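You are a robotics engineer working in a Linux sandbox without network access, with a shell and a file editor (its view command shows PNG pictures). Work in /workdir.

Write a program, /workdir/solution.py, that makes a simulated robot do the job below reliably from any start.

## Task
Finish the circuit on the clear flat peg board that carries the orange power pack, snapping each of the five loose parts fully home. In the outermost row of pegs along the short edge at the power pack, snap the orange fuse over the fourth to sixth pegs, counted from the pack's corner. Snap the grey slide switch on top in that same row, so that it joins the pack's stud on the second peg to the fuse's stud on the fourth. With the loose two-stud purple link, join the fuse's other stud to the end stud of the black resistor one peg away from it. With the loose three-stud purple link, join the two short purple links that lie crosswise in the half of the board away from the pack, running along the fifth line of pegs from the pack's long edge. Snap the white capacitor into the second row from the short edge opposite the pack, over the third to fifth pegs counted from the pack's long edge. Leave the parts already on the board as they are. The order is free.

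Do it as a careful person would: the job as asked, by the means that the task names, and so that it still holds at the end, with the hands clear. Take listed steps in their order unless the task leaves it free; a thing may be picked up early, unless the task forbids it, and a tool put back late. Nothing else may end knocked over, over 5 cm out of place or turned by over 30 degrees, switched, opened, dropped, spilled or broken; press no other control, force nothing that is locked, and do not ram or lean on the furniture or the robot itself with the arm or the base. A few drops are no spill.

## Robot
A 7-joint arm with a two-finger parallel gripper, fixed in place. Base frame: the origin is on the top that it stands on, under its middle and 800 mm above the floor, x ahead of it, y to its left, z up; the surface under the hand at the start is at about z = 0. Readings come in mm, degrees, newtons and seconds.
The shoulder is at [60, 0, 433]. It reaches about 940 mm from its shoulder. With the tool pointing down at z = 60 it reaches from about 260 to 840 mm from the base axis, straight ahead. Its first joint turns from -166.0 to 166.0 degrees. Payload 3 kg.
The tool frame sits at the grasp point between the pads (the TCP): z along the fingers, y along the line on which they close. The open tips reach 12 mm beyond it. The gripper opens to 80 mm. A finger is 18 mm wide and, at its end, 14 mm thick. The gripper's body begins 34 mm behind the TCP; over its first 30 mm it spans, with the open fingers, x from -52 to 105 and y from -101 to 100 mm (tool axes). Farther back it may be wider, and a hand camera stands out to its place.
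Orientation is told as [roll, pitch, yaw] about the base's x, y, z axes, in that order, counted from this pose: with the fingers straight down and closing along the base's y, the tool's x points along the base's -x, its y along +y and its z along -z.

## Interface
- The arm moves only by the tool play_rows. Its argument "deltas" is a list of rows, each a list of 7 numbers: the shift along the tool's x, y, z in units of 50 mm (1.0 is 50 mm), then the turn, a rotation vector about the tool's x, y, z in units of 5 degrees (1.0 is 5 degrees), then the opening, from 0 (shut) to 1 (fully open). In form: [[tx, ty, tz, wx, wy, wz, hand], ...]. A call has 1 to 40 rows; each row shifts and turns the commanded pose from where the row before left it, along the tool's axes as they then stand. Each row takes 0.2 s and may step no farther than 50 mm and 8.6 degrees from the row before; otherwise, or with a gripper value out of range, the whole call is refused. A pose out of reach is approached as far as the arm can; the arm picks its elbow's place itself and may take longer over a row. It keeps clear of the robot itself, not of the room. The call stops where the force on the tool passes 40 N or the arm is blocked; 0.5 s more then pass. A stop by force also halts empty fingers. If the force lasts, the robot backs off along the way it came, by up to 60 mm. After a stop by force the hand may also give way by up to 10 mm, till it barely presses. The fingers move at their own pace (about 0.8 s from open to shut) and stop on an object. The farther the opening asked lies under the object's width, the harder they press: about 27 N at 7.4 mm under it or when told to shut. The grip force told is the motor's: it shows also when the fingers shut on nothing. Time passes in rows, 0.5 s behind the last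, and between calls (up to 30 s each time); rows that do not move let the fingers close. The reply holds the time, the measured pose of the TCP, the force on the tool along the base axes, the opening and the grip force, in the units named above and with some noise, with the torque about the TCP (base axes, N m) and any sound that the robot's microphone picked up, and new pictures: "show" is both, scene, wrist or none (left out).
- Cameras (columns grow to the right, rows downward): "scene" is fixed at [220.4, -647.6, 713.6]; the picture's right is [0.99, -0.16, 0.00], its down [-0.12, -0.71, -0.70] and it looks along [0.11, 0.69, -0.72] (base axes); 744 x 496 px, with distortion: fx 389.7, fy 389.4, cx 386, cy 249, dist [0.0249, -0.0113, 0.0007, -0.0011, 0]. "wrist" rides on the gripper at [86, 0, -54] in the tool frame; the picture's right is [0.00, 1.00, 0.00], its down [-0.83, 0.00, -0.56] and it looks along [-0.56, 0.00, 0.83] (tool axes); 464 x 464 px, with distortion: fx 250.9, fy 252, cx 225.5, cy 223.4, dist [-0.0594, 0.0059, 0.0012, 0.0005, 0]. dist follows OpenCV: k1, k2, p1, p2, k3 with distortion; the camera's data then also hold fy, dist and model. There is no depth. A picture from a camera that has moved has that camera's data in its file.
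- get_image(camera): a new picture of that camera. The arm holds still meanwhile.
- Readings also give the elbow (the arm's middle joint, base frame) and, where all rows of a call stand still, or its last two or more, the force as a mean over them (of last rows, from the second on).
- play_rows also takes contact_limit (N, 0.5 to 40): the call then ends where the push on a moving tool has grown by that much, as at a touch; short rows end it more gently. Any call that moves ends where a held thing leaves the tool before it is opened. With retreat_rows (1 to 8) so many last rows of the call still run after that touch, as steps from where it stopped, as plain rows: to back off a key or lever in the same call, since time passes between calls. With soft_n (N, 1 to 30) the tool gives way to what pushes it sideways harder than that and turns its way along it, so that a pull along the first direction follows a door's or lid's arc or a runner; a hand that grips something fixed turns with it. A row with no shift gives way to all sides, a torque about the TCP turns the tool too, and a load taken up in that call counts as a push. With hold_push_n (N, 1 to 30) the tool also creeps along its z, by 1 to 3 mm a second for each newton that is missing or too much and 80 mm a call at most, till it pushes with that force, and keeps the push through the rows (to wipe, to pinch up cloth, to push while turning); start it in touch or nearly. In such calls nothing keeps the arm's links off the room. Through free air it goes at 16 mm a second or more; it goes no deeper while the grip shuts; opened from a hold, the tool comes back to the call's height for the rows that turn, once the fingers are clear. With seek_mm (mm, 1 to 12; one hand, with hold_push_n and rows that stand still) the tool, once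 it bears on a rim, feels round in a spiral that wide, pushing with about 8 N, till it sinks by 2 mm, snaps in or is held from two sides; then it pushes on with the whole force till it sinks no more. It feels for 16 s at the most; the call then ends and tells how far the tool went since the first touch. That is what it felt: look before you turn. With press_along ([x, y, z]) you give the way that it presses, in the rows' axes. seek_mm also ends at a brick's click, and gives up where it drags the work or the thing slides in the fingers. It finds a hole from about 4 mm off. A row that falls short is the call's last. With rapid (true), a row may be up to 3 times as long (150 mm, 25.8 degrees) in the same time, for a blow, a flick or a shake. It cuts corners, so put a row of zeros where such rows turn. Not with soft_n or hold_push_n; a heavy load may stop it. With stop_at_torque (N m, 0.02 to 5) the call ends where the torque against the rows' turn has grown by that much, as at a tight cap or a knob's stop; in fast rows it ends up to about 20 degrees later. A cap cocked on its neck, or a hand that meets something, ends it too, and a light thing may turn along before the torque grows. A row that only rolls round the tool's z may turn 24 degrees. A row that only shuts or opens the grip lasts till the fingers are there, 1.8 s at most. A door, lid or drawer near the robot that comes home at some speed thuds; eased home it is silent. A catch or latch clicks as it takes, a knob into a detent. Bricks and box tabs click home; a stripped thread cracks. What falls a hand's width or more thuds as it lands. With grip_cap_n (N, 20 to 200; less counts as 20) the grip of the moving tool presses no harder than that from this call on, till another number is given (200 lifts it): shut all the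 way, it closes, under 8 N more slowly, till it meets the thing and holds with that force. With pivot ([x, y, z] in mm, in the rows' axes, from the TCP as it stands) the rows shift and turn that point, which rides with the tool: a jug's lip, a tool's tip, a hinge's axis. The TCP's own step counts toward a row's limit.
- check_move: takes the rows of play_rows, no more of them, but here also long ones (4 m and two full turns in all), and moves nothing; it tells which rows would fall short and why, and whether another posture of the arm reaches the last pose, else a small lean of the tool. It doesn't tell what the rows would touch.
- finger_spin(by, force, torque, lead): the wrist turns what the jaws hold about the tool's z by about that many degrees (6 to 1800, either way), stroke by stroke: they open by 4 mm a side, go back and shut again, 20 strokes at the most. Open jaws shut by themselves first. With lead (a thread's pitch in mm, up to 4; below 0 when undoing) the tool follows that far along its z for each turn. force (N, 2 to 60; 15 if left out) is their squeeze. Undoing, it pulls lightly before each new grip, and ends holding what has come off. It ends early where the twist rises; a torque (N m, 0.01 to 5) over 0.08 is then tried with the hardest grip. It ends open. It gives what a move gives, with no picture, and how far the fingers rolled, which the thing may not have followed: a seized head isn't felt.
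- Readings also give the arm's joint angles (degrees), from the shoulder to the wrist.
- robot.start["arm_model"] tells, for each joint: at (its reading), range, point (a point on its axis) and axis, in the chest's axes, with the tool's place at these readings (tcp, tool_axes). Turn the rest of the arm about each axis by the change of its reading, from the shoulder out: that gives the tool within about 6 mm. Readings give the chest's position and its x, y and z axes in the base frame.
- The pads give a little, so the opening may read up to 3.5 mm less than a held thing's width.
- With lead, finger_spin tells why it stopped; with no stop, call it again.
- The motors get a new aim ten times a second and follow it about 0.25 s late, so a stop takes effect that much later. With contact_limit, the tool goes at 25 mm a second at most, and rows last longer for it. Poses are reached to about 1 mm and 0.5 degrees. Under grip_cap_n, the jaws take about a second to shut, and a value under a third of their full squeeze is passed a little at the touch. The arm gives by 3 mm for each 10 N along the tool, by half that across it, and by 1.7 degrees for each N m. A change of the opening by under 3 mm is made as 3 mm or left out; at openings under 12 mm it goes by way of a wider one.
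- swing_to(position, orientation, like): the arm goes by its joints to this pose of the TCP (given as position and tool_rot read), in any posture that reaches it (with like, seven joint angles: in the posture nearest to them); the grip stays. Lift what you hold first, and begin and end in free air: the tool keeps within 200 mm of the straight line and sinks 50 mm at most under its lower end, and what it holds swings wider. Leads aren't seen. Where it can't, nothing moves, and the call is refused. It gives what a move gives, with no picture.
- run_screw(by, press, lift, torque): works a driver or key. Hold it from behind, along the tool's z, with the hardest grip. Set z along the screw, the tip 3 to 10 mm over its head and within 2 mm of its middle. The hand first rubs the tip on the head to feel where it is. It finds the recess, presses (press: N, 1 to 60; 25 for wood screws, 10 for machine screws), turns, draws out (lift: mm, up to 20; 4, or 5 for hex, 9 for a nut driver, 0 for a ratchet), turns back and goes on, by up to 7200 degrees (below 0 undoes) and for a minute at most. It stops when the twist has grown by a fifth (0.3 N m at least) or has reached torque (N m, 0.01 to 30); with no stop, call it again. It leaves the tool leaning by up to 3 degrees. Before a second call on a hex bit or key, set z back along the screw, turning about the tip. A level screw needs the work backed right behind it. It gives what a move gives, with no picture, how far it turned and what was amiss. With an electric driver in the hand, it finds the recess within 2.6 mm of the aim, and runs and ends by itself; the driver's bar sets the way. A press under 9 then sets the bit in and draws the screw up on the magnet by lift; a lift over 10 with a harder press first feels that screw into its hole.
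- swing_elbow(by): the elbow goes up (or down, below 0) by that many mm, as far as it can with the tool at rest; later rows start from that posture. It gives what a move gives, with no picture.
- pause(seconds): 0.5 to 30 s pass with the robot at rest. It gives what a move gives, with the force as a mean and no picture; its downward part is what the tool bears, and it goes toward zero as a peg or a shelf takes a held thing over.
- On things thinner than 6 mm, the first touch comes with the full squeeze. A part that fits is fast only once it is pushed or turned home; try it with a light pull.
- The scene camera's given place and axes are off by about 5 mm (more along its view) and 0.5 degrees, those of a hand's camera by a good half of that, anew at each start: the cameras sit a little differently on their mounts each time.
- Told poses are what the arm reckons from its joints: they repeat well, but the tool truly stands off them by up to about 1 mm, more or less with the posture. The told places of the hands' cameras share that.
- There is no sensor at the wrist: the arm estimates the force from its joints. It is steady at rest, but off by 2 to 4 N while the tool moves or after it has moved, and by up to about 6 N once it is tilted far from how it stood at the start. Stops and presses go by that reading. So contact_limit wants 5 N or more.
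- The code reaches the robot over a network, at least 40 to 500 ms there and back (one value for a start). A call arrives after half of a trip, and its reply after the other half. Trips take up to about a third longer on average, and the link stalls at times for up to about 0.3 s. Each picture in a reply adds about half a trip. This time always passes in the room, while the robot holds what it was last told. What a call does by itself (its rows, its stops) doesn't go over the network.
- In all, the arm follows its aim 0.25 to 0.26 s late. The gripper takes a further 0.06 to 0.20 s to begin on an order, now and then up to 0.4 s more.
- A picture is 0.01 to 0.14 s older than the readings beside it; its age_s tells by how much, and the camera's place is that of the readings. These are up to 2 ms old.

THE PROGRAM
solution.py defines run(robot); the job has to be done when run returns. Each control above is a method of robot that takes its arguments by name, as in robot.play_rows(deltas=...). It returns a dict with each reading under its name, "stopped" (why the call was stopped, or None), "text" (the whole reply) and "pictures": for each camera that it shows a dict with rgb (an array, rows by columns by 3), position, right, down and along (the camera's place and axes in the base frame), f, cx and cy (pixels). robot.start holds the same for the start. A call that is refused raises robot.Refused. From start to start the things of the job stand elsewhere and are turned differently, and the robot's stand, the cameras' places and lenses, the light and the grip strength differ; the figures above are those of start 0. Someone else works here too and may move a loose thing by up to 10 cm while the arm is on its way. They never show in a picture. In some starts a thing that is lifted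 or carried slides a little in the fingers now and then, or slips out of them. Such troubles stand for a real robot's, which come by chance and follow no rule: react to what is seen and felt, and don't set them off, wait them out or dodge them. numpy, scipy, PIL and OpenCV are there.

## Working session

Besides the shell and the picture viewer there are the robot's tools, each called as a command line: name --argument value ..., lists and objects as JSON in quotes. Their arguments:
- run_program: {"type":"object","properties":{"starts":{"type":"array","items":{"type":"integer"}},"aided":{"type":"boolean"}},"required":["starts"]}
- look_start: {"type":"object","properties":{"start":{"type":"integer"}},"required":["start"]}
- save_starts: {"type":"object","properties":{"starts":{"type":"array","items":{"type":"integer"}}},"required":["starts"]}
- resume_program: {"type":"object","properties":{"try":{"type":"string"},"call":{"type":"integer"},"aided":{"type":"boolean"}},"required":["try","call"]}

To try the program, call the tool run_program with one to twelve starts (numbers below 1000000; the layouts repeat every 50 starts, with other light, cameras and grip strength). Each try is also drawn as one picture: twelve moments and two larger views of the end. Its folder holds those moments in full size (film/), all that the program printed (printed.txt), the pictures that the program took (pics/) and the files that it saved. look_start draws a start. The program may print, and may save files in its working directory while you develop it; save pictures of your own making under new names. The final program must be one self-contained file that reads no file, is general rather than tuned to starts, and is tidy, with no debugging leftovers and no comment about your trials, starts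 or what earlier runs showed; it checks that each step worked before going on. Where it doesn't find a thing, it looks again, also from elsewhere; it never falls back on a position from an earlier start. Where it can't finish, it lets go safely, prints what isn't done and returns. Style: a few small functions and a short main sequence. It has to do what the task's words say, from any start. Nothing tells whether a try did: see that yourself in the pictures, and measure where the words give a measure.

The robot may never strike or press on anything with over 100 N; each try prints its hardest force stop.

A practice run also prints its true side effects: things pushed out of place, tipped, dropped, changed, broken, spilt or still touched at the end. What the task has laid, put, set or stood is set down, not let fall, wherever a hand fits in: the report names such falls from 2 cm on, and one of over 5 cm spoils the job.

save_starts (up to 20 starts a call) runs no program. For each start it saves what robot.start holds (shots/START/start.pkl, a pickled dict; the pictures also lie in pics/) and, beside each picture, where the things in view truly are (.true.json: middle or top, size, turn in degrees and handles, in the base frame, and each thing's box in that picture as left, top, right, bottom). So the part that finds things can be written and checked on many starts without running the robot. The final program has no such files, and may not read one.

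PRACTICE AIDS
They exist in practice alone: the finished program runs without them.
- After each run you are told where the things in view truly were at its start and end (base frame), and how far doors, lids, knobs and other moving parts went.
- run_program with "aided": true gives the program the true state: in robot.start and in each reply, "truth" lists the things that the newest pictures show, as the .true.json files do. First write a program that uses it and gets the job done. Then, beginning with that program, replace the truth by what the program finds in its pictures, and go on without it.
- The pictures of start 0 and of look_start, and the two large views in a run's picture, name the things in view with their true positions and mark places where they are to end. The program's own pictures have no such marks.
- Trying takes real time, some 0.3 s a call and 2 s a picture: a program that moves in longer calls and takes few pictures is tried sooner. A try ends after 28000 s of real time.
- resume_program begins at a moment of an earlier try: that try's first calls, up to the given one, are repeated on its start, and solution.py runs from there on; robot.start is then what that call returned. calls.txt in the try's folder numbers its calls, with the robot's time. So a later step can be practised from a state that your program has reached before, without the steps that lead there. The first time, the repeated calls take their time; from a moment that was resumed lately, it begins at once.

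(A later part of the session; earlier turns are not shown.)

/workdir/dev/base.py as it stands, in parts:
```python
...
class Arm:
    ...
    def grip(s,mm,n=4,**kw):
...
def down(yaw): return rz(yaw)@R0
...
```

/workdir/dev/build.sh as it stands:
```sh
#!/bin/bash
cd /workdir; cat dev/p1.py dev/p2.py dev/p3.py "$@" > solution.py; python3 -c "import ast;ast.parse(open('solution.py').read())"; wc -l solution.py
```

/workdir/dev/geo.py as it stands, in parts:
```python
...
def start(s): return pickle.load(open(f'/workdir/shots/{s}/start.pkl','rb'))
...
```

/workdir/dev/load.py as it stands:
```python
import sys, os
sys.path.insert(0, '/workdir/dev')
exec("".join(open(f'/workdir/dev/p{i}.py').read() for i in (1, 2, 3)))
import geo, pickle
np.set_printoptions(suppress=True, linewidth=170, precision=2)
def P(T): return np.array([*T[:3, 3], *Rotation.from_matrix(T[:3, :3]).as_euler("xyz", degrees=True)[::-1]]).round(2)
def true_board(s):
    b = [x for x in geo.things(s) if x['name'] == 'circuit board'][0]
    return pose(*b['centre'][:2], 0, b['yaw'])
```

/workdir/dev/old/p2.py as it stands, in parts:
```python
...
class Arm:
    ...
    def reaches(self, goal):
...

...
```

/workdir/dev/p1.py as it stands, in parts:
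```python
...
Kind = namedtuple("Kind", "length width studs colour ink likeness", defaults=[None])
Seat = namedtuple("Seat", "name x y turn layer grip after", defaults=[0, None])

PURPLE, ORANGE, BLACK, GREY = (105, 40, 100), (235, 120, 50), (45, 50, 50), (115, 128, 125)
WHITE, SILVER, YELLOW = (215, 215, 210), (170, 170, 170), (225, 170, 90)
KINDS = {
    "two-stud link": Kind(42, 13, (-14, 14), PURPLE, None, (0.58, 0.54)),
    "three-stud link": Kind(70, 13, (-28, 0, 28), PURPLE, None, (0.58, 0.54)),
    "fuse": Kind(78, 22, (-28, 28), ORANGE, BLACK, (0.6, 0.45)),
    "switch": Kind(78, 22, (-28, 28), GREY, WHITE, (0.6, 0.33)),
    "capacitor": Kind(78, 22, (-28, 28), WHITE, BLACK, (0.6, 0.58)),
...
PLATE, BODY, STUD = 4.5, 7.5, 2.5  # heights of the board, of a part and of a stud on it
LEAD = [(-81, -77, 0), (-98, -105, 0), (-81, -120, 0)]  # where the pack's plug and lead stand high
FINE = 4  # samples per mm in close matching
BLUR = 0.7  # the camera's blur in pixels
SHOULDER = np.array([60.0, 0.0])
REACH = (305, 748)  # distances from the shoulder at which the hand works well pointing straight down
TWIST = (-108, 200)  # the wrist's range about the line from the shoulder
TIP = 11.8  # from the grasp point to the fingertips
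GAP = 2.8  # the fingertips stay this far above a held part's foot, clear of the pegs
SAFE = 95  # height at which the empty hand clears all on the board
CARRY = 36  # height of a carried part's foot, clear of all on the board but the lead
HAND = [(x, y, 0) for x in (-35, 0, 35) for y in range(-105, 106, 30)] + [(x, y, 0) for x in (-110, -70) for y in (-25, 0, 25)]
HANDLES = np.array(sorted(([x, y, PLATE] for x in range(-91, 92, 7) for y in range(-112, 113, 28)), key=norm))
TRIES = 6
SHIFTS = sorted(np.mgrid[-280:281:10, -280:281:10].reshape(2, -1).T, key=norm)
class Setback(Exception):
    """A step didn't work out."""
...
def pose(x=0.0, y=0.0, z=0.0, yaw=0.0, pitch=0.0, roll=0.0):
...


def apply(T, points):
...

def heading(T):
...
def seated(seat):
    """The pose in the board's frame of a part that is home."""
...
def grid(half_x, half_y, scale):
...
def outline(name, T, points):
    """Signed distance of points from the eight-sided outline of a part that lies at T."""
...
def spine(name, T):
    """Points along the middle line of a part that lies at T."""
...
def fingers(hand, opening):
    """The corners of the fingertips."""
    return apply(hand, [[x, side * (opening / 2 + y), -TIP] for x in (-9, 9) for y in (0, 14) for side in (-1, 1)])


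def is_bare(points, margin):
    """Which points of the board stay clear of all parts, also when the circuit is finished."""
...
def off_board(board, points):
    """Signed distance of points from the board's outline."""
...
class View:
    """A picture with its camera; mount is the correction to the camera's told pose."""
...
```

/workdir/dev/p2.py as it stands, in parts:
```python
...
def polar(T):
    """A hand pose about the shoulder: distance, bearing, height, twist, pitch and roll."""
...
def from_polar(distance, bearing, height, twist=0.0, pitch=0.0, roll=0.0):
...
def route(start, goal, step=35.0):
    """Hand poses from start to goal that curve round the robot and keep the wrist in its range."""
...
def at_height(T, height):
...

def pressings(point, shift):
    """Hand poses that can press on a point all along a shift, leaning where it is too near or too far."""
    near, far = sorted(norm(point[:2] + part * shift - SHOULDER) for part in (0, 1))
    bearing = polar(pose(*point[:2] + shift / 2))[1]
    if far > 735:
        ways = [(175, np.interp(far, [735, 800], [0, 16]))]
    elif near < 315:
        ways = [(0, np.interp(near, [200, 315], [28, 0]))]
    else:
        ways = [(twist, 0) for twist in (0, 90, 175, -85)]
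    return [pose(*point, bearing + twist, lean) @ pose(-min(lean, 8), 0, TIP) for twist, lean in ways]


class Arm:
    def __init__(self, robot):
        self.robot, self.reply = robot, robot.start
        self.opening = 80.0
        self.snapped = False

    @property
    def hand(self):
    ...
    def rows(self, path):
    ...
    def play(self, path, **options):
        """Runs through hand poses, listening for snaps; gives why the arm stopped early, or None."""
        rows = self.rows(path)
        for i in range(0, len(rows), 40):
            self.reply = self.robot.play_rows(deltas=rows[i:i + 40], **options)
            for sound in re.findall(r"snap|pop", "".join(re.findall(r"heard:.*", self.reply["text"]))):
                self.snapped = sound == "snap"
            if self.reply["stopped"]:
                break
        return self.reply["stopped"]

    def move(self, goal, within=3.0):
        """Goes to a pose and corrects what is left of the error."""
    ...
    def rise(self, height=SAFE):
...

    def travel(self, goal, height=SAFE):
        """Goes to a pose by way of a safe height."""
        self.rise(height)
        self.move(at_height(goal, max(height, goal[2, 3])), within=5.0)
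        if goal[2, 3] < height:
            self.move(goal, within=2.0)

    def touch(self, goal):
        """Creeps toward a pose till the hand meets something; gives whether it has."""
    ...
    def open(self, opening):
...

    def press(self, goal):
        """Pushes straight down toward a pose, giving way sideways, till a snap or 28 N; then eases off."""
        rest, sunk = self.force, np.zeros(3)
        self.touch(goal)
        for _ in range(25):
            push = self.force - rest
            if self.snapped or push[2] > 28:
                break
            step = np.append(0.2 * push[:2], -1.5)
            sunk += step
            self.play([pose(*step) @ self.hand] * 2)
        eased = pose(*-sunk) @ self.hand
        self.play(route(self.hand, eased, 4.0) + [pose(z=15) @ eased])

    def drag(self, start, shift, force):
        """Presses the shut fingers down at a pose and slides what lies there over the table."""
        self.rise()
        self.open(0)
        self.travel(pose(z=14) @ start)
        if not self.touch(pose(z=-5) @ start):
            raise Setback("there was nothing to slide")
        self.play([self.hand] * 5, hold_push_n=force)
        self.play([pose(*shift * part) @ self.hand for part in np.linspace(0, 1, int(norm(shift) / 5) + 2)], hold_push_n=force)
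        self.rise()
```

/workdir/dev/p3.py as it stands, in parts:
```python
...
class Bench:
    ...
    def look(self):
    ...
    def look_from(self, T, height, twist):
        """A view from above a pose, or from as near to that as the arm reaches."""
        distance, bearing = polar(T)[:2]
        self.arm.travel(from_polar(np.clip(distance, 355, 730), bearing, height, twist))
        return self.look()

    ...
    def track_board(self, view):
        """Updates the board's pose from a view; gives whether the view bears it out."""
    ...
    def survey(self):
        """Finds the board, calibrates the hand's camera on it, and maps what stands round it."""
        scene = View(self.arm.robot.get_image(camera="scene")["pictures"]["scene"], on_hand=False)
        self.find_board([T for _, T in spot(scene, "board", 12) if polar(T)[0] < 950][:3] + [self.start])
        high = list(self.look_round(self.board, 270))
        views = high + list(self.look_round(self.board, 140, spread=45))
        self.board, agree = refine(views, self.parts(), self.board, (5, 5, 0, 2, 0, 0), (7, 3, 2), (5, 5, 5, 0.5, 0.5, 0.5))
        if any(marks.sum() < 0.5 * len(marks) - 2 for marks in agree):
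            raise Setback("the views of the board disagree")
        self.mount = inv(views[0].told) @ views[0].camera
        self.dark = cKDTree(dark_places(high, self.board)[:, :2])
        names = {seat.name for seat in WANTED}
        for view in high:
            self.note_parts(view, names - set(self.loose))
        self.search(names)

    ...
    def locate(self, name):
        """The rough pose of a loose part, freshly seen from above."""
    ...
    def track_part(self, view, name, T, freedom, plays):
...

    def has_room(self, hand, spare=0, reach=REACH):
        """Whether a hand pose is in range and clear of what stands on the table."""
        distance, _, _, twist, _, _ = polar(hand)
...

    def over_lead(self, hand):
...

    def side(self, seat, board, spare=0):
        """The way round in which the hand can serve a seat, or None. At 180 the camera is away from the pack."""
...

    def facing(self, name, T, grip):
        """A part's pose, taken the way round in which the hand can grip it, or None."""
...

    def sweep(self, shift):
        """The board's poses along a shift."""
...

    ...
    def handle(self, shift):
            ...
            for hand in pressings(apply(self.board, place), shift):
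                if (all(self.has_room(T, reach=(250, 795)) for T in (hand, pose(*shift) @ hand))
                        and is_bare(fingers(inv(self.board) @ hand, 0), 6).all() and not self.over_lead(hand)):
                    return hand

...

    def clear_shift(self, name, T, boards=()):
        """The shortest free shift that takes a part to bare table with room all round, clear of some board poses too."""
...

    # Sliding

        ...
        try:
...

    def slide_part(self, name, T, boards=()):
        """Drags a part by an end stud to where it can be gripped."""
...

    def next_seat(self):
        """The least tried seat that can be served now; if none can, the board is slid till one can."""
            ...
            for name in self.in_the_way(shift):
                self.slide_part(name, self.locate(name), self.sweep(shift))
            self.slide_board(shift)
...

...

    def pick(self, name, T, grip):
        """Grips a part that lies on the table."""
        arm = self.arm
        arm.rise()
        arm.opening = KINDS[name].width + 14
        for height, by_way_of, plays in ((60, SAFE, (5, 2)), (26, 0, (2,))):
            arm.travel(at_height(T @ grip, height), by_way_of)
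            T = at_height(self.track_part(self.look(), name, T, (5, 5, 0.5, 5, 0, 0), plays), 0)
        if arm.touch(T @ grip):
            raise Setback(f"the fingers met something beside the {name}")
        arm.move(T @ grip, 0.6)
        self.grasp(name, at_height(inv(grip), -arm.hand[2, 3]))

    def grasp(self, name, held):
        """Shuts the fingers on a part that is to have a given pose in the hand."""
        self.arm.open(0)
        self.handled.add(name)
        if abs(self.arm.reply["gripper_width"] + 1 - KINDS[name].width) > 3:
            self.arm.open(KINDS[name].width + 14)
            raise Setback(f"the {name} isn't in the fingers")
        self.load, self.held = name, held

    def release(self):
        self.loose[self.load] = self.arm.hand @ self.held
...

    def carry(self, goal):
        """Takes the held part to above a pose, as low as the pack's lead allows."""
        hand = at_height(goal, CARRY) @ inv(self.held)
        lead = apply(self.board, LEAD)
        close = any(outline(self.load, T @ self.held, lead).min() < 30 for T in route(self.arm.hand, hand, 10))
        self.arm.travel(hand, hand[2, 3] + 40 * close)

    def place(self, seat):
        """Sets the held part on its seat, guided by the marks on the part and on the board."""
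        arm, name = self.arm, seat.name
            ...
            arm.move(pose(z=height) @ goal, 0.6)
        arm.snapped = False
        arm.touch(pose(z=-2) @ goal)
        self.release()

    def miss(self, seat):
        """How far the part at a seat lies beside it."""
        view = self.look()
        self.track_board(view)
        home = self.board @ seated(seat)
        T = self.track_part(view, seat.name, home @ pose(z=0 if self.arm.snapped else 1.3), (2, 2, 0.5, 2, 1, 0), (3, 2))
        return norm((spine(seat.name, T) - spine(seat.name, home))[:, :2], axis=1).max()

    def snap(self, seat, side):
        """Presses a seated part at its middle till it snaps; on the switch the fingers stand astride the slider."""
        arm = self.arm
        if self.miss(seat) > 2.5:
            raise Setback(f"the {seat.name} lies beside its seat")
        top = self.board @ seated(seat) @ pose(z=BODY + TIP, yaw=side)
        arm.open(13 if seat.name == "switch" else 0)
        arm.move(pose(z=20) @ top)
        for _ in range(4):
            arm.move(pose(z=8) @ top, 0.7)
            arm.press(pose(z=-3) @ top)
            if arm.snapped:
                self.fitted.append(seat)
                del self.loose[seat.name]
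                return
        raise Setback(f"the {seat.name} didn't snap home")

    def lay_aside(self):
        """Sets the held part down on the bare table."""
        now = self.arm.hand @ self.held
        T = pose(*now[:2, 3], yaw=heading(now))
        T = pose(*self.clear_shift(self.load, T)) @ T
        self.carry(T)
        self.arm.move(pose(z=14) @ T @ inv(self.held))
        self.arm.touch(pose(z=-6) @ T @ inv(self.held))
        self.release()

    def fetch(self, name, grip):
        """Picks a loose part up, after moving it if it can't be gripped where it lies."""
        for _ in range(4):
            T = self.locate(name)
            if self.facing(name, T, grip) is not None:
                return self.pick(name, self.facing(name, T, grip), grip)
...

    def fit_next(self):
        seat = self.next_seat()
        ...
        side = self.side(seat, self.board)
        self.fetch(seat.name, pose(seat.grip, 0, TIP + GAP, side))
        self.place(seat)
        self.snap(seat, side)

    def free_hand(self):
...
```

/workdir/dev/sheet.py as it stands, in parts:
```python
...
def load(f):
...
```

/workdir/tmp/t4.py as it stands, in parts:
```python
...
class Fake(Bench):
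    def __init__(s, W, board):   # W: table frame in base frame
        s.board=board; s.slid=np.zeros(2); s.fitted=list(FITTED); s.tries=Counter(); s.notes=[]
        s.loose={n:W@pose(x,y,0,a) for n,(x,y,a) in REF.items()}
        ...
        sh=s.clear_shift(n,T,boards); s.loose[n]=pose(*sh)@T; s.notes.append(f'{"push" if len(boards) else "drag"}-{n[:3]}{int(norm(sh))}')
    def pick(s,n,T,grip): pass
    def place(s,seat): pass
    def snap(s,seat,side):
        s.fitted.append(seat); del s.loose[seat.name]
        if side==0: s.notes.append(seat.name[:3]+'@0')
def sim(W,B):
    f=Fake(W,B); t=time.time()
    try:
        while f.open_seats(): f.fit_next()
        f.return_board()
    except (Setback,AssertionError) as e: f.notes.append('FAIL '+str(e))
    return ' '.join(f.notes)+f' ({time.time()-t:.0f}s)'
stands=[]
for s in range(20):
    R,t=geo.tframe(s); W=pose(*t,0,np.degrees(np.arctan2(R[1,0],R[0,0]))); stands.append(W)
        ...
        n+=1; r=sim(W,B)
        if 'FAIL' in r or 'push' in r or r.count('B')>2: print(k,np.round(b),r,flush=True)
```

run_program --starts '[5,8]' --aided true

```text
start 5: the program ran to its end; ended at 8 s after 9 calls; force stops 0; side effects: none; picture: runs/023_start5/film.png
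truly, at the start (base frame, mm): circuit board middle [537.0, 601.0, 4.0], turned 113.0 degrees; slide switch module middle [130.0, 550.0, 5.0], turned 0.0 degrees; short link middle [230.0, 420.0, 5.0], turned 0.0 degrees
truly, at the end (base frame, mm): circuit board middle [537.0, 601.0, 4.0], turned 113.0 degrees; main switch middle [127.0, 550.0, 12.0], slid to 0.0 (shut 0.0, open 6.0); slide switch module middle [130.0, 550.0, 5.0], turned 0.0 degrees; short link middle [230.0, 420.0, 5.0], turned 0.0 degrees
truly, parts that move: main switch slides from 0 (shut) to 6 (open) mm: 0 at the start, 0 to 0 on the way, 0 at the end
start 0 [ 357.  115.  289. -115.] [ 50. -49.  72. 158.  58.  58.  74.] off 235 660.0  
twist0 17 every row is in reach | rot 10 row 2.. (row 2 | rot-yaw 10 row 2.. (row 2 | rot-tw0 10 row 2.. (row 2 | x 5 row 2.. (row 2 | in rot 10 row 2.. (row 2 | up rot 10 row 2.. (row 2 | 
twist 8 [357. 115. 289.  -0.] [ 49. -49.  72. 158.  58.  59. -41.] off 236 659.1  
refused [500.  50. 270. -90.] True it found no way there; nothing moved
swing 8 [357. 115. 289.  -0.] [ 49. -49.  72. 158.  58.  59. -41.] off 236 659.1

start 8: the program ran to its end; ended at 5 s after 9 calls; force stops 0; side effects: none; picture: runs/023_start8/film.png
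truly, at the start (base frame, mm): circuit board middle [592.0, 557.0, 4.0], turned -171.0 degrees; slide switch module middle [180.0, 500.0, 5.0], turned 0.0 degrees
truly, at the end (base frame, mm): circuit board middle [592.0, 557.0, 4.0], turned -171.0 degrees; main switch middle [177.0, 500.0, 12.0], slid to 0.0 (shut 0.0, open 6.0); slide switch module middle [180.0, 500.0, 5.0], turned 0.0 degrees
truly, parts that move: main switch slides from 0 (shut) to 6 (open) mm: 0 at the start, 0 to 0 on the way, 0 at the end
start 0 [ 355.  113.  276. -113.] [ 46. -50.  76. 158.  61.  58.  71.] off 242 651.8  
twist0 17 every row is in reach | rot 10 row 2.. (row 2 | rot-yaw 9 row 2.. (row 2 | rot-tw0 9 row 2.. (row 2 | x 5 row 2.. (row 2 | in rot 9 row 2.. (row 2 | up rot 10 row 2.. (row 2 | 
twist 5 [356. 114. 276.   0.] [ 47. -48.  75. 158.  59.  56. -42.] off 233 661.1  
refused [500.  50. 270. -90.] True it found no way there; nothing moved
swing 5 [356. 114. 276.   0.] [ 47. -48.  75. 158.  59.  56. -42.] off 233 661.1
```

```bash
cd /workdir; cat > dev/x1.py <<'E'

def run(robot):
    arm = Arm(robot)
    def show(tag):
        r = arm.reply; b = np.radians(polar(arm.hand)[1]); e = np.array(r["elbow"][:2]) - SHOULDER
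        print(tag, round(r["t"]), polar(arm.hand).round(), np.round(r["joint angles"]), "off", round(e @ [-np.sin(b), np.cos(b)]), np.round(r["elbow"]), (r["stopped"] or "")[:60], re.findall("out of reach.*", r["text"]))
    def swing(T, like=True):
        d, b, z, tw, _, _ = polar(T)
        try: arm.reply = robot.swing_to(position=T[:3, 3].tolist(), orientation=[0, 0, float(heading(T))], **({"like": [b, 20, 0, 130, 0, 30, -tw]} if like else {})); return True
        except robot.Refused as e: print("refused", polar(T)[:4].round(), like, str(e)[:60])
    def check(tag, *goals):
        path = []
        for g in goals: path += route(path[-1] if path else arm.hand, g, 70)
        t = robot.check_move(deltas=arm.rows(path[:40]))["text"]
        print(tag, len(path), re.sub(r"(, \d+){2,}", "..", t)[:70].replace("\n", " ").replace("would fall short: ", ""))
    show("start")
    d, b, z, tw, _, _ = polar(arm.hand)
    arm.play(route(arm.hand, from_polar(480, b, z, 0))); show("out")
    check("over", from_polar(400, b, 800, 0, -30), from_polar(400, 50, 800, 0, -30))
    check("over2", from_polar(400, b, 1000, 0, -70), from_polar(400, 50, 1000, 0, -70))
    for way in ((480, 170, z, 0), (180, 170, 950, 0, -60), (180, 60, 950, 0, -60)):
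        arm.play(route(arm.hand, from_polar(*way))); show("way")
    swing(from_polar(500, 50, 270, -90)); show("swing")
E
cat dev/p1.py dev/p2.py dev/x1.py dev/dbg.py > solution.py
```

```text
(no output)
```

run_program --starts '[5]' --aided true

```text
start 5: the program ran to its end; ended at 21 s after 7 calls; force stops 0; side effects: none; picture: runs/024_start5/film.png
truly, at the start (base frame, mm): circuit board middle [537.0, 601.0, 4.0], turned 113.0 degrees; slide switch module middle [130.0, 550.0, 5.0], turned 0.0 degrees; short link middle [230.0, 420.0, 5.0], turned 0.0 degrees
truly, at the end (base frame, mm): circuit board middle [537.0, 601.0, 4.0], turned 113.0 degrees; upper medium link middle [350.0, 420.0, 5.0], turned 0.0 degrees; short link middle [230.0, 420.0, 5.0], turned 0.0 degrees; short link middle [456.0, 612.0, 10.0], turned 113.0 degrees; tapped resistor middle [535.0, 570.0, 10.0], turned 113.0 degrees; short link middle [519.0, 608.0, 10.0], turned 113.0 degrees; short link middle [574.0, 586.0, 17.0], turned 113.0 degrees; jack plug middle [639.0, 557.0, 35.0], turned 113.0 degrees; tapped resistor middle [502.0, 647.0, 10.0], turned 113.0 degrees; lower medium link middle [587.0, 592.0, 10.0], turned 113.0 degrees; slide switch module middle [130.0, 550.0, 5.0], turned 0.0 degrees; short link middle [618.0, 590.0, 10.0], turned 113.0 degrees; lead middle [675.0, 556.0, 43.0]; short link middle [541.0, 663.0, 17.0], turned 113.0 degrees; power pack middle [655.0, 576.0, 16.0], turned 113.0 degrees; tapped resistor middle [590.0, 654.0, 10.0], turned 113.0 degrees
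start 0 [ 357.  115.  289. -115.    0.    0.] [ 50. -49.  72. 158.  58.  58.  74.] off 235 [-144. -118.  660.]  []
out 4 [480. 115. 288.  -0.   0.   0.] [ 22. -61.  88. 135.  67.  71. -44.] off 269 [-225.  -26.  591.]  []
over 18 row 6.. (row 6: the arm would meet the robot's body;
over2 21 row 5.. (row 5: the arm would meet the robot's body;
way 9 [480. 170. 288.  -0.  -0.  -0.] [ 77. -62.  88. 135.  68.  72. -45.] off 274 [ -84. -253.  582.]  []
way 13 [309. 170. 669.   0. -34.  -0.] [105. -78.  23. 140.  50.  90. -44.] off 278 [ 105. -290.  576.]  ["out of reach, approached as far as the arm can: row 13 (row 13: the arm would meet the robot's body; short by 32.0 mm and 3.0 degrees)"]
way 14 [309. 170. 669.   0. -34.  -0.] [105. -78.  23. 140.  50.  90. -44.] off 278 [ 105. -290.  576.]  ["out of reach, approached as far as the arm can: row 1 (row 1: the arm would meet the robot's body; short by 33.0 mm and 6.0 degrees)"]
swing 21 [500.  50. 270. -90.   0.   0.] [ 64.   7. -14. 137.   3.  36.  88.] off 9 [129.  96. 737.]  []
```

```bash
cd /workdir; cat > dev/x1.py <<'E'

def run(robot):
    arm = Arm(robot)
    def show(tag):
        r = arm.reply; b = np.radians(polar(arm.hand)[1]); e = np.array(r["elbow"][:2]) - SHOULDER
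        print(tag, round(r["t"]), polar(arm.hand).round(), np.round(r["joint angles"]), "off", round(e @ [-np.sin(b), np.cos(b)]), np.round(r["elbow"]), (r["stopped"] or "")[:60], re.findall("out of reach.*", r["text"]))
    def swing(T, like=True):
        d, b, z, tw, _, _ = polar(T)
        try: arm.reply = robot.swing_to(position=T[:3, 3].tolist(), orientation=[0, 0, float(heading(T))], **({"like": [b, 20, 0, 130, 0, 30, -tw]} if like else {})); return True
        except robot.Refused as e: print("refused", polar(T)[:4].round(), like, str(e)[:60])
    d, b, z, tw, _, _ = polar(arm.hand)
    for way in ((480, b, z, 0), (480, 170, z, 0), (400, 180, 500, 0, -15), (330, 180, 650, 0, -30)):
        arm.play(route(arm.hand, from_polar(*way))); show("way")
        if swing(from_polar(480, 80, 280, 0)): break
    show("swing")
E
cat dev/p1.py dev/p2.py dev/x1.py dev/dbg.py > solution.py
```

```text
(no output)
```

run_program --starts '[5,8]'

```text
start 5: the program ran to its end; ended at 17 s after 6 calls; force stops 0; side effects: none; picture: runs/025_start5/film.png
truly, at the start (base frame, mm): circuit board middle [537.0, 601.0, 4.0], turned 113.0 degrees; slide switch module middle [130.0, 550.0, 5.0], turned 0.0 degrees; short link middle [230.0, 420.0, 5.0], turned 0.0 degrees
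truly, at the end (base frame, mm): circuit board middle [537.0, 601.0, 4.0], turned 113.0 degrees; main switch middle [127.0, 550.0, 12.0], slid to 0.0 (shut 0.0, open 6.0); slide switch module middle [130.0, 550.0, 5.0], turned 0.0 degrees; short link middle [230.0, 420.0, 5.0], turned 0.0 degrees; fuse module middle [130.0, 630.0, 5.0], turned 0.0 degrees; upper medium link middle [350.0, 420.0, 5.0], turned 0.0 degrees; capacitor module middle [130.0, 710.0, 6.0], turned 0.0 degrees; short link middle [456.0, 612.0, 10.0], turned 113.0 degrees
truly, parts that move: main switch slides from 0 (shut) to 6 (open) mm: 0 at the start, 0 to 0 on the way, 0 at the end
way 4 [480. 115. 289.   0.   0.   0.] [ 22. -61.  88. 135.  67.  71. -44.] off 269 [-225.  -26.  591.]  []
refused [480.  80. 280.   0.] True it found no way there; nothing moved
way 8 [481. 170. 288.  -0.  -0.  -0.] [ 77. -62.  88. 135.  68.  72. -44.] off 274 [ -83. -253.  582.]  []
refused [480.  80. 280.   0.] True it found no way there; nothing moved
way 11 [400. 180. 500.   0. -15.   1.] [107. -70.  50. 143.  57.  85. -45.] off 284 [  82. -284.  592.]  []
swing 17 [480.  80. 280.  -0.   0.  -0.] [ 95.   2. -15. 141.   1.  37.  -0.] off 4 [ 73.  95. 745.]  []

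start 8: the program ran to its end; ended at 15 s after 6 calls; force stops 0; side effects: none; picture: runs/025_start8/film.png
truly, at the start (base frame, mm): circuit board middle [592.0, 557.0, 4.0], turned -171.0 degrees; slide switch module middle [180.0, 500.0, 5.0], turned 0.0 degrees
truly, at the end (base frame, mm): circuit board middle [592.0, 557.0, 4.0], turned -171.0 degrees; main switch middle [177.0, 500.0, 12.0], slid to 0.0 (shut 0.0, open 6.0); slide switch module middle [180.0, 500.0, 5.0], turned 0.0 degrees; fuse module middle [180.0, 580.0, 5.0], turned 0.0 degrees; short link middle [280.0, 370.0, 5.0], turned 0.0 degrees; capacitor module middle [180.0, 660.0, 6.0], turned 0.0 degrees; upper medium link middle [400.0, 370.0, 5.0], turned 0.0 degrees
truly, parts that move: main switch slides from 0 (shut) to 6 (open) mm: 0 at the start, 0 to 0 on the way, 0 at the end
way 4 [480. 113. 276.   0.   0.  -0.] [ 20. -63.  90. 135.  70.  71. -46.] off 274 [-232.  -16.  578.]  []
refused [480.  80. 280.   0.] True it found no way there; nothing moved
way 8 [480. 170. 278.  -0.  -0.   0.] [ 76. -64.  89. 135.  70.  72. -46.] off 276 [ -87. -254.  575.]  []
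refused [480.  80. 280.   0.] True it found no way there; nothing moved
way 10 [401. 180. 500.   0. -15.  -0.] [107. -71.  50. 142.  57.  86. -45.] off 288 [  80. -288.  586.]  []
swing 15 [481.  80. 280.  -0.   0.   0.] [ 94.   3. -15. 141.   1.  37.  -1.] off 4 [ 73.  96. 745.]  []
```

```bash
cd /workdir; cat runs/*/log.txt 2>/dev/null | grep -o "heard:.*" | sed -e 's/[0-9.]\+/N/g' | cut -c1-90 | sort | uniq -c | sort -rn | head -20; grep -H "left the" runs/*/log.txt | cut -c1-250; grep -h -B1 -A1 "heard" runs/017_start7/log.txt | grep press | cut -c1-220 | head -12
```

```text
     19 heard: snap
      5 heard: snap stops so far: N, the hardest at N N
      3 heard: snap hardest press of base, trunk or arm so far: N N stops so far: N
      1 heard: snap hardest press of base, trunk or arm so far: N N stops so far: N, the hardest a
      1 heard: pop stops so far: N, the hardest at N N
      1 heard: pop hardest press of base, trunk or arm so far: N N stops so far: N
      1 heard: pop
runs/007_start13/log.txt:#101 place/travel/move t203.6 [245.8, 546.8, 89.2] [-0.2, -0.1, -168.7] F [-1.0, -1.4, -2.1] w 0.0 22.9 stopped in row 5: the held thing left the tool; the commanded pose is now the measured one
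runs/007_start13/log.txt:!! SETBACK the arm was stopped (stopped in row 5: the held thing left the tool; the commanded pose is now the measured one)
runs/007_start13/log.txt:<run_path>.Setback: the arm was stopped (stopped in row 5: the held thing left the tool; the commanded pose is now the measured one)
runs/012_start2/log.txt:#175 carry/travel/rise/move t322.9 [400.0, 269.3, 90.4] [0.0, -0.1, 89.3] F [0.2, 0.9, -0.9] w 0.0 33.6 stopped in row 4: the held thing left the tool; the commanded pose is now the measured one
runs/012_start2/log.txt:!! SETBACK stopped in row 4: the held thing left the tool; the commanded pose is now the measured one
#68 persist/fit_next/snap/press t137.3 [478.0, -106.2, 26.5] [0.2, 0.0, -115.7] F [-1.0, 0.1, 15.8] w 0.0 27.2  hardest press of base, trunk or arm so far: 67 N stops so far: 1
#69 persist/fit_next/snap/press t138.3 [477.5, -106.0, 25.6] [0.1, 0.0, -115.7] F [-2.1, 0.8, 17.2] w 0.0 26.7  heard: snap hardest press of base, trunk or arm so far: 67 N stops so far: 1
#70 persist/fit_next/snap/press t139.5 [477.2, -105.6, 41.2] [0.0, 0.0, -115.6] F [-1.3, 0.4, 0.4] w 0.0 27.1  hardest press of base, trunk or arm so far: 67 N stops so far: 1
#170 persist/fit_next/snap/press t284.4 [478.2, -74.9, 32.2] [0.1, 0.1, -25.8] F [0.1, -0.4, 11.0] w 0.0 28.1  hardest press of base, trunk or arm so far: 67 N stops so far: 1
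#171 persist/fit_next/snap/press t285.4 [478.3, -74.7, 31.0] [0.1, 0.3, -25.8] F [-3.9, 2.6, 15.0] w 0.0 28.0  heard: snap hardest press of base, trunk or arm so far: 67 N stops so far: 1
#172 persist/fit_next/snap/press t286.6 [476.9, -74.7, 47.6] [0.2, 0.3, -25.7] F [-1.6, 0.4, 0.1] w 0.0 27.9  hardest press of base, trunk or arm so far: 67 N stops so far: 1
#564 persist/fit_next/snap/press t1036.5 [370.6, -88.3, 28.8] [0.2, 0.2, -115.2] F [-1.9, 0.2, 11.2] w 0.0 26.4  hardest press of base, trunk or arm so far: 67 N stops so far: 3, the hardest at 40 N
#565 persist/fit_next/snap/press t1037.5 [370.4, -88.2, 28.0] [0.2, 0.2, -115.2] F [-3.0, 1.2, 16.0] w 0.0 26.2  heard: snap hardest press of base, trunk or arm so far: 67 N stops so far: 3, the hardest at 40 N
#566 persist/fit_next/snap/press t1038.7 [369.9, -88.0, 43.6] [0.1, 0.2, -115.3] F [-1.1, 0.0, 0.3] w 0.0 26.7  hardest press of base, trunk or arm so far: 67 N stops so far: 3, the hardest at 40 N
```

```bash
cd /workdir; cat > tmp/ik.py <<'E'
exec(open('/workdir/dev/load.py').read())
m=geo.start(0)['arm_model']
def fk(q):
    pts=np.array(m['point']+[m['tcp']],float); ax=np.array(m['axis'],float); Rt=np.array(m['tool_axes'],float).T
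    for i in range(7):
        R=Rotation.from_rotvec(ax[i]*np.radians(q[i]-m['at'][i])).as_matrix()
        pts[i+1:]=(pts[i+1:]-pts[i])@R.T+pts[i]; ax[i+1:]=ax[i+1:]@R.T; Rt=R@Rt
    T=np.eye(4); T[:3,:3]=Rt@np.diag([-1,1,-1]); T[:3,3]=pts[-1]+[0,0,433]; return T
def ik(T):
    p=polar(T)
    def res(x):
        q=np.insert(x,2,0); F=fk(q); return np.r_[F[:3,3]-T[:3,3],200*Rotation.from_matrix(F[:3,:3]@T[:3,:3].T).as_rotvec()]
    r=least_squares(res,[p[1],30,120,0,30,-p[3]]); return r.x.round(),round(norm(r.fun),1)
if __name__=='__main__':
  for a in [(305,0,15,0,0),(305,0,95,0,0),(260,0,15,0,12),(220,0,16,0,24),(210,0,16,0,30),(210,0,95,0,30),(210,0,16,30,32),(170,0,16,0,40),(170,0,95,0,40),(748,0,15,0,0),(765,0,15,0,0),(770,0,16,110,24),(800,0,16,130,24),(830,0,16,180,24),(860,0,16,180,36),(830,0,16,135,36)]:
    T=from_polar(*a); print(a,ik(T),round(norm(apply(T,[0,0,207])[:2]-SHOULDER)))
E
python3 tmp/ik.py
```

```text
(305, 0, 15, 0, 0) (array([ -0.,  42., 158.,   0., -21.,  -0.]), np.float64(0.0)) 305
(305, 0, 95, 0, 0) (array([ -0.,  22., 167.,   0.,  -9.,  -0.]), np.float64(0.0)) 305
(260, 0, 15, 0, 12) (array([  0.,  39., 160.,   0.,  -7.,  -0.]), np.float64(0.0)) 303
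(220, 0, 16, 0, 24) (array([ -1.,  38., 159.,  -4.,   7.,   3.]), np.float64(0.0)) 304
(210, 0, 16, 0, 30) (array([ -0.,  38., 157.,  -0.,  15.,   0.]), np.float64(0.0)) 314
(210, 0, 95, 0, 30) (array([ -0.,  18., 165.,  -0.,  26.,  -0.]), np.float64(0.0)) 314
(210, 0, 16, 30, 32) (array([ -1.,  39., 154., -47.,  22.,  18.]), np.float64(0.0)) 310
(170, 0, 16, 0, 40) (array([ -0.,  40., 157.,  -0.,  23.,   0.]), np.float64(0.0)) 303
(170, 0, 95, 0, 40) (array([ -0.,  21., 165.,  -0.,  35.,  -0.]), np.float64(0.0)) 303
(748, 0, 15, 0, 0) (array([-0., 76., 58., -0., 46., -0.]), np.float64(0.0)) 748
(765, 0, 15, 0, 0) (array([-0., 82., 46., -0., 52., -0.]), np.float64(0.0)) 765
(770, 0, 16, 110, 24) (array([  3.,  79.,  53., -33.,  45., -83.]), np.float64(0.0)) 745
(800, 0, 16, 130, 24) (array([   2.,   84.,   47.,  -31.,   38., -105.]), np.float64(0.0)) 749
(830, 0, 16, 180, 24) (array([   0.,   91.,   38.,   -0.,   27., -180.]), np.float64(0.0)) 746
(860, 0, 16, 180, 36) (array([   0.,  100.,   27.,   -0.,   17., -180.]), np.float64(12.6)) 738
(830, 0, 16, 135, 36) (array([   3.,   97.,   25.,  -43.,   40., -102.]), np.float64(2.5)) 749
```

```bash
cd /workdir; mkdir -p dev/old2; cp dev/p?.py dev/old2/; python3 - <<'E'
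import re
p=open('dev/p1.py').read()
def rep(a,b):
    global p
    assert p.count(a)==1,(p.count(a),a)
    p=p.replace(a,b)
rep('''Seat = namedtuple("Seat", "name x y turn layer grip after", defaults=[0, None])
''','''Seat = namedtuple("Seat", "name x y turn layer grip after", defaults=[0, None])
Grip = namedtuple("Grip", "at side skew lean", defaults=[0, 0])
''')
rep('''LEAD = [(-81, -77, 0), (-98, -105, 0), (-81, -120, 0)]  # where the pack's plug and lead stand high
''','''BLOCKS = [(0, 0, 100, 142, 7), (-70, -112, 26, 27, 32), (-88, -98, 32, 45, 62)]  # pegs, pack, lead: middle, half size, height
''')
rep('''REACH = (305, 748)  # distances from the shoulder at which the hand works well pointing straight down
''','''WRIST = (0, 0, 207)
REACH = (305, 748)  # distances of the wrist from the shoulder at which the hand works well
''')
rep('''HAND = [(x, y, 0) for x in (-35, 0, 35) for y in range(-105, 106, 30)] + [(x, y, 0) for x in (-110, -70) for y in (-25, 0, 25)]
''','''PALM = ([(x, y, 34) for x in (-35, 0, 35) for y in range(-105, 106, 15)]
        + [(x, y, 34) for x in (-110, -70, 52) for y in (-25, 0, 25)])
''')
rep('''    """The corners of the fingertips."""
    return apply(hand, [[x, side * (opening / 2 + y), -TIP] for x in (-9, 9) for y in (0, 14) for side in (-1, 1)])
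''','''    """The corners of the fingers' ends."""
    across = opening / 2 + np.array([0, 14])
    return apply(hand, [[x, y, z] for x in (-9, 9) for y in (*across, *-across) for z in (-TIP, 8)])


def gripping(grip):
    """The hand's pose in the frame of a part that it grips; a leaning hand has its lowest corner at the place."""
    tips = pose(grip.at, yaw=grip.side + grip.skew) @ pose(-grip.lean / 5.5, 0, GAP + grip.lean / 10, pitch=grip.lean)
    return tips @ pose(z=TIP)


def grips(name):
    """Ways to grip a part, the plainest first. A part that is gripped askew turns square as the fingers shut."""
    places = [(part * (KINDS[name].length / 2 - 12), 0) for part in (0, -0.5, 0.5, -1, 1)]
    places += [(0, skew) for skew in (-20, 20, -40, 40)]
    ways = [Grip(at, side, skew, lean) for at, skew in places for side in (0, 180) for lean in (0, 12, 24, 32, 40)]
    return sorted(ways, key=lambda grip: abs(grip.at) + abs(grip.skew) + grip.lean)


def opening_for(name, grip):
    return KINDS[name].width + 8 + 0.8 * abs(grip.skew)
''')
open('dev/p1.py','w').write(p)

p=open('dev/p2.py').read()
rep('''def pressings(point, shift):''','''def perch(T, height=150, twist=None):
    """The upright hand pose high above a pose, or as near to that as the arm reaches."""
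    distance, bearing, _, own_twist, _, _ = polar(T)
    return from_polar(np.clip(distance, 355, 730), bearing, height, own_twist if twist is None else twist)


def pressings(point, shift):''')
rep('''    def travel(self, goal, height=SAFE):
        """Goes to a pose by way of a safe height."""
        self.rise(height)
        self.move(at_height(goal, max(height, goal[2, 3])), within=5.0)
        if goal[2, 3] < height:
            self.move(goal, within=2.0)
''','''    def swing(self, goal):
        """Goes from one perch to another by the joints, which keeps the elbow upright; gives whether it has."""
        _, bearing, _, twist, _, _ = polar(goal)
        try:
            self.reply = self.robot.swing_to(position=goal[:3, 3].tolist(), orientation=[0, 0, float(heading(goal))],
                                             like=[float(bearing), 20, 0, 130, 0, 30, float(-twist)])
        except self.robot.Refused:
            return False
        return not self.reply["stopped"]

    def leave_mast(self):
        """Comes away from the stand's mast. If the forearm lies round it, the hand passes behind it and rises first."""
        _, bearing, height, _, _, _ = polar(self.hand)
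        detour = [(480, bearing, height), (480, 170, height), (400, 180, 500, 0, -15), (330, 180, 650, 0, -30)]
        while bearing > 90 and not self.swing(from_polar(480, 80, 280)) and detour:
            self.play(route(self.hand, from_polar(*detour.pop(0))))

    def soar(self, goal):
        """Takes the empty hand to a perch."""
        self.rise()
        if self.hand[2, 3] < 135:
            self.move(perch(self.hand), within=5.0)
        if not self.swing(goal):
            self.move(goal, within=5.0)

    def approach(self, goal, opening):
        """Takes the empty hand down to a pose from the perch above it."""
        self.soar(perch(goal))
        self.opening = float(opening)
        self.travel(goal, SAFE)

    def travel(self, goal, height):
        """Goes to a pose by way of a height."""
        self.rise(height)
        self.move(at_height(goal, max(height, goal[2, 3])), within=5.0)
        if goal[2, 3] < height:
            self.move(goal, within=2.0)
''')
rep('''        self.snapped = False

''','''        self.latched = 0

''')
rep('''            for sound in re.findall(r"snap|pop", "".join(re.findall(r"heard:.*", self.reply["text"]))):
                self.snapped = sound == "snap"
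''','''            sounds = "".join(re.findall(r"heard:.*", self.reply["text"]))
            self.latched += sounds.count("snap") - sounds.count("pop")
''')
rep('''Runs through hand poses, listening for snaps;''','''Runs through hand poses, counting the parts heard to latch and unlatch;''')
rep('''    def press(self, goal):
        """Pushes straight down toward a pose, giving way sideways, till a snap or 28 N; then eases off."""
        rest, sunk = self.force, np.zeros(3)
        self.touch(goal)
        for _ in range(25):
            push = self.force - rest
            if self.snapped or push[2] > 28:
                break
            step = np.append(0.2 * push[:2], -1.5)
''','''    def press(self, goal, aslant):
        """Pushes down toward a pose till a snap or 28 N, then eases off. Aslant is the sideways share of the push."""
        rest, latched, sunk = self.force, self.latched, np.zeros(3)
        self.touch(goal)
        for _ in range(25):
            push = self.force - rest
            if self.latched > latched or push[2] > 28:
                break
            step = np.append(0.2 * (push[:2] + aslant * push[2]), -1.5)
''')
rep('''        self.rise()
        self.open(0)
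        self.travel(pose(z=14) @ start)
''','''        self.approach(pose(z=14) @ start, 0)
''')
open('dev/p2.py','w').write(p)

p=open('dev/p3.py').read()
rep('''        """A view from above a pose, or from as near to that as the arm reaches."""
        distance, bearing = polar(T)[:2]
        self.arm.travel(from_polar(np.clip(distance, 355, 730), bearing, height, twist))
''','''        self.arm.soar(perch(T, height, twist))
''')
rep('''        scene = View(''','''        self.arm.leave_mast()
        scene = View(''')
a=p.index('    def has_room'); b=p.index('    def side(')
p=p[:a]+'''    def has_room(self, hand, spare=0):
        """Whether a hand pose is in range and clear of what stands round the work."""
        return (REACH[0] + spare < norm(apply(hand, WRIST)[:2] - SHOULDER) < REACH[1] - spare
                and TWIST[0] + spare / 4 < polar(hand)[3] < TWIST[1] - spare / 4
                and self.dark.query(apply(hand, PALM)[:, :2])[0].min() > 8 + spare)

    def tops(self, points, name=None):
        """How high the board and the parts, but for the named loose one, stand at points."""
        parts = [(other, self.board @ place) for other, place in self.parts()]
        parts += [(other, T) for other, T in self.loose.items() if other != name]
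        local = apply(inv(self.board), points)[:, :2]
        return np.max([(outline(other, T, points) < 3) * (T[2, 3] + BODY + STUD) for other, T in parts]
                      + [(abs(local - block[:2]) < block[2:4]).all(1) * block[4] for block in BLOCKS], 0)

    def clash(self, points, name=None):
        """How deep points lie in the board or the parts."""
        return max(0, (self.tops(points, name) - points[:, 2]).max())

    def trouble(self, name, T, grip):
        """How much speaks against a grip on a part that lies at T; 0 if nothing does."""
        hand = T @ gripping(grip)
        distance = norm(apply(hand, WRIST)[:2] - SHOULDER)
        return (abs(distance - np.clip(distance, *REACH)) + 100 * (not TWIST[0] < polar(hand)[3] < TWIST[1])
                + 10 * (not self.has_room(hand))
                + 3 * self.clash(np.vstack([fingers(hand, opening_for(name, grip)), apply(hand, PALM)]), name))

'''+p[b:]
a=p.index('    def facing'); b=p.index('    def sweep(')
p=p[:a]+p[b:]
rep('''                if (all(self.has_room(T, reach=(250, 795)) for T in (hand, pose(*shift) @ hand))
                        and is_bare(fingers(inv(self.board) @ hand, 0), 6).all() and not self.over_lead(hand)):''','''                if (self.has_room(hand) and self.has_room(pose(*shift) @ hand) and not self.clash(apply(hand, PALM))
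                        and is_bare(fingers(inv(self.board) @ hand, 0), 6).all()):''')
a=p.index('    def clear_shift'); b=p.index('    # Sliding')
p=p[:a]+'''    def free_place(self, boards):
        """The nearest place where the held part has bare table all round, clear of some poses of the board too."""
        now = self.arm.hand @ self.held
        margin = grid(KINDS[self.load].length / 2 + 35, 45, 0.1).reshape(-1, 3)
        for shift in SHIFTS:
            T = pose(*now[:2, 3] + shift, yaw=heading(now))
            hands = [T @ gripping(Grip(0, side)) for side in (0, 180)]
            if (any(self.has_room(hand, 30) and not self.clash(apply(hand, PALM)) for hand in hands)
                    and self.has_room(T @ inv(self.held)) and not self.clash(apply(T @ inv(self.held), PALM))
                    and not self.clash(apply(T, margin), self.load)
                    and all(off_board(board, apply(T, margin)).min() > 0 for board in boards)):
                return T
        raise Setback(f"there is no room for the {self.load}")

'''+p[b:]
a=p.index('    def slide_part'); b=p.index('    def next_seat')
p=p[:a]+p[b:]
rep('''self.slide_part(name, self.locate(name), self.sweep(shift))''','''self.move_aside(name, self.locate(name), self.sweep(shift))''')
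a=p.index('    def pick('); b=p.index('    def release')
p=p[:a]+'''    def pick(self, name, T, grip):
        """Grips a loose part, looking twice on the way down."""
        arm, hold = self.arm, gripping(grip)
        arm.approach(T @ hold @ pose(z=45), opening_for(name, grip))
        for height, plays in ((12, (5, 2)), (6, (2,))):
            T = at_height(self.track_part(self.look(), name, T, (5, 5, 0.5, 5, 0, 0), plays), T[2, 3])
            arm.move(T @ hold @ pose(z=height), 1.0)
        if not arm.touch(T @ hold):
            arm.move(T @ hold, 0.6)
        short = (arm.hand - T @ hold)[2, 3]
        if short > 2.5:
            raise Setback(f"the fingers met something beside the {name}")
        arm.open(0)
        self.handled.add(name)
        if abs(arm.reply["gripper_width"] + 1 - KINDS[name].width) > 3:
            arm.open(opening_for(name, grip))
            raise Setback(f"the {name} isn't in the fingers")
        self.load, self.held = name, inv(pose(z=short) @ gripping(grip._replace(skew=0)))

'''+p[b:]
a=p.index('    def carry('); b=p.index('    def place(')
p=p[:a]+'''    def carry(self, goal):
        """Takes the held part to above a pose, as low as the pack and its lead allow."""
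        hand = at_height(goal, CARRY) @ inv(self.held)
        width = KINDS[self.load].width
        load = apply(self.held, grid(KINDS[self.load].length / 2 + 10, width / 2 + 20, 0.1).reshape(-1, 3))
        way = route(at_height(self.arm.hand, hand[2, 3]), hand, 10)
        self.arm.travel(hand, hand[2, 3] + max(self.clash(apply(T, np.vstack([load, PALM])), self.load) for T in way))

'''+p[b:]
rep('''        arm.snapped = False
''','')
a=p.index('    def miss('); b=p.index('    def fit_next(')
p=p[:a]+'''    def miss(self, seat):
        """How far the points of the part at a seat lie beside their places."""
        view = self.look()
        self.track_board(view)
        home = self.board @ seated(seat)
        T = self.track_part(view, seat.name, home @ pose(z=1), (2, 2, 0.5, 2, 1, 0), (3, 2))
        return (spine(seat.name, T) - spine(seat.name, home))[:, :2]

    def snap(self, seat, side, latched):
        """Presses a seated part at its middle till so many parts are latched. The fingers stand astride a slider."""
        arm = self.arm
        for _ in range(5):
            miss = self.miss(seat)
            if norm(miss, axis=1).max() > 2.5:
                raise Setback(f"the {seat.name} lies beside its seat")
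            if arm.latched >= latched:
                return
            top = self.board @ seated(seat) @ pose(z=BODY + TIP, yaw=side)
            arm.open(13 if seat.name == "switch" else 0)
            arm.move(pose(z=20) @ top)
            arm.move(pose(z=8) @ top, 0.7)
            arm.press(pose(z=-3) @ top, -0.35 * miss.mean(0) / max(norm(miss.mean(0)), 0.8))
            if arm.latched >= latched:
                return
            arm.open(KINDS[seat.name].width + 8)
        raise Setback(f"the {seat.name} didn't snap home")

    def lay_aside(self, boards=()):
        """Sets the held part down on the bare table."""
        T = self.free_place(boards)
        self.carry(T)
        self.arm.move(pose(z=12) @ T @ inv(self.held))
        self.arm.touch(pose(z=-6) @ T @ inv(self.held))
        self.release()

    def move_aside(self, name, T, boards=()):
        self.pick(name, T, min(grips(name), key=lambda grip: self.trouble(name, T, grip)))
        self.lay_aside(boards)

    def fetch(self, name, grip):
        """Picks a loose part up, after moving it if it can't be gripped that way where it lies."""
        for _ in range(3):
            found = self.locate(name)
            for T in sorted((found, found @ pose(yaw=180)), key=lambda T: abs(polar(T @ gripping(grip))[3] - 45)):
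                if not self.trouble(name, T, grip) and T[2, 3] < 1:
                    return self.pick(name, T, grip)
            self.move_aside(name, found)
        raise Setback(f"the {name} can't be brought into reach")

'''+p[b:]
rep('''        self.fetch(seat.name, pose(seat.grip, 0, TIP + GAP, side))
        self.place(seat)
        self.snap(seat, side)
''','''        self.fetch(seat.name, Grip(seat.grip, side))
        latched = self.arm.latched
        self.place(seat)
        self.snap(seat, side, latched + 1)
        self.fitted.append(seat)
        del self.loose[seat.name]
''')
open('dev/p3.py','w').write(p)

p=open('tmp/t4.py').read()
a=p.index('    def slide_part'); b=p.index('def sim')
p=p[:a]+'''    def pick(s,n,T,grip):
        tr=s.trouble(n,T,grip); s.arm.hand=T@gripping(grip); s.load=n; s.held=inv(gripping(grip._replace(skew=0))); s.last=(grip,tr)
    def carry(s,goal):
        h=goal@inv(s.held); d=min(s.dark.query(apply(T,PALM)[:,:2])[0].min() for T in route(s.arm.hand,h,10)[3:] or [h])
        if d<4 and polar(h)[0]>450 and polar(s.arm.hand)[0]>300: s.notes.append('DARK-'+s.load[:3])
    def lay_aside(s,boards=()):
        T=s.free_place(boards); s.carry(T); g,tr=s.last
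        s.notes.append(f'{"push" if len(boards) else "aside"}-{s.load[:3]}{int(norm((T-s.loose[s.load])[:2,3]))}({g.at:.0f},{g.skew},{g.lean}{f",T{tr:.0f}" if tr else ""})'); s.loose[s.load]=T
        x,y=apply(inv(s.W),T[:3,3])[:2]
        if x<230 or y<-400 or y>260: s.notes.append(f'AT({x:.0f},{y:.0f})')
    def place(s,seat): s.carry(s.board@seated(seat))
    def snap(s,seat,side,l):
        if side==0: s.notes.append(seat.name[:3]+'@0')
'''+p[b:]
p=p.replace("s.board=board; s.slid","s.W=W; s.arm=type('A',(),{'latched':0})(); s.board=board; s.slid")
p=p.replace("if 'FAIL' in r or 'push' in r or r.count('B')>2","if 'FAIL' in r or 'DARK' in r or 'AT(' in r or r.count('B')>2")
open('tmp/t4.py','w').write(p)
E
python3 tmp/t4.py
```

```text
0 aside-two114(4,0,24) aside-thr162(0,0,32) (0s)
1 B44/l0/o69 B44/l0/o69 (1s)
2 aside-two67(0,0,12) aside-thr120(0,0,32) B70/l0/o69 B70/l0/o69 (1s)
3 push-cap100(0,20,24) B80/l0/o91 B80/l0/o91 (1s)
4 B196/l10/o93 B196/l10/o93 (1s)
5 cap@0 B166/l0/o56 fus@0 swi@0 B166/l0/o56 (1s)
6 aside-cap120(0,20,24) AT(510,280) B162/l14/o71 B162/l14/o71 (1s)
7 B117/l4/o63 aside-thr102(0,0,24) B117/l4/o63 (1s)
8 B142/l1/o56 B142/l1/o56 (1s)
9 aside-two114(4,0,24) aside-thr120(0,0,32) thr@0 (0s)
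10 aside-two98(0,0,24) aside-thr106(0,0,32) (0s)
11 B136/l0/o91 B136/l0/o91 (1s)
12 aside-thr155(0,0,32) B70/l0/o56 aside-two98(0,0,24) B70/l0/o56 (1s)
13 thr@0 (0s)
14 push-thr133(0,0,0) AT(199,63) B160/l8/o90 aside-cap56(0,20,24) B160/l8/o90 (2s)
15 aside-two98(0,0,24) aside-thr106(0,0,32) (0s)
16 aside-thr50(0,0,12) (0s)
17 aside-two98(0,0,24) aside-thr202(0,0,32) (1s)
18 B70/l0/o91 B70/l0/o91 (0s)
19 aside-two94(0,0,24) aside-thr155(0,0,32) (0s)
```

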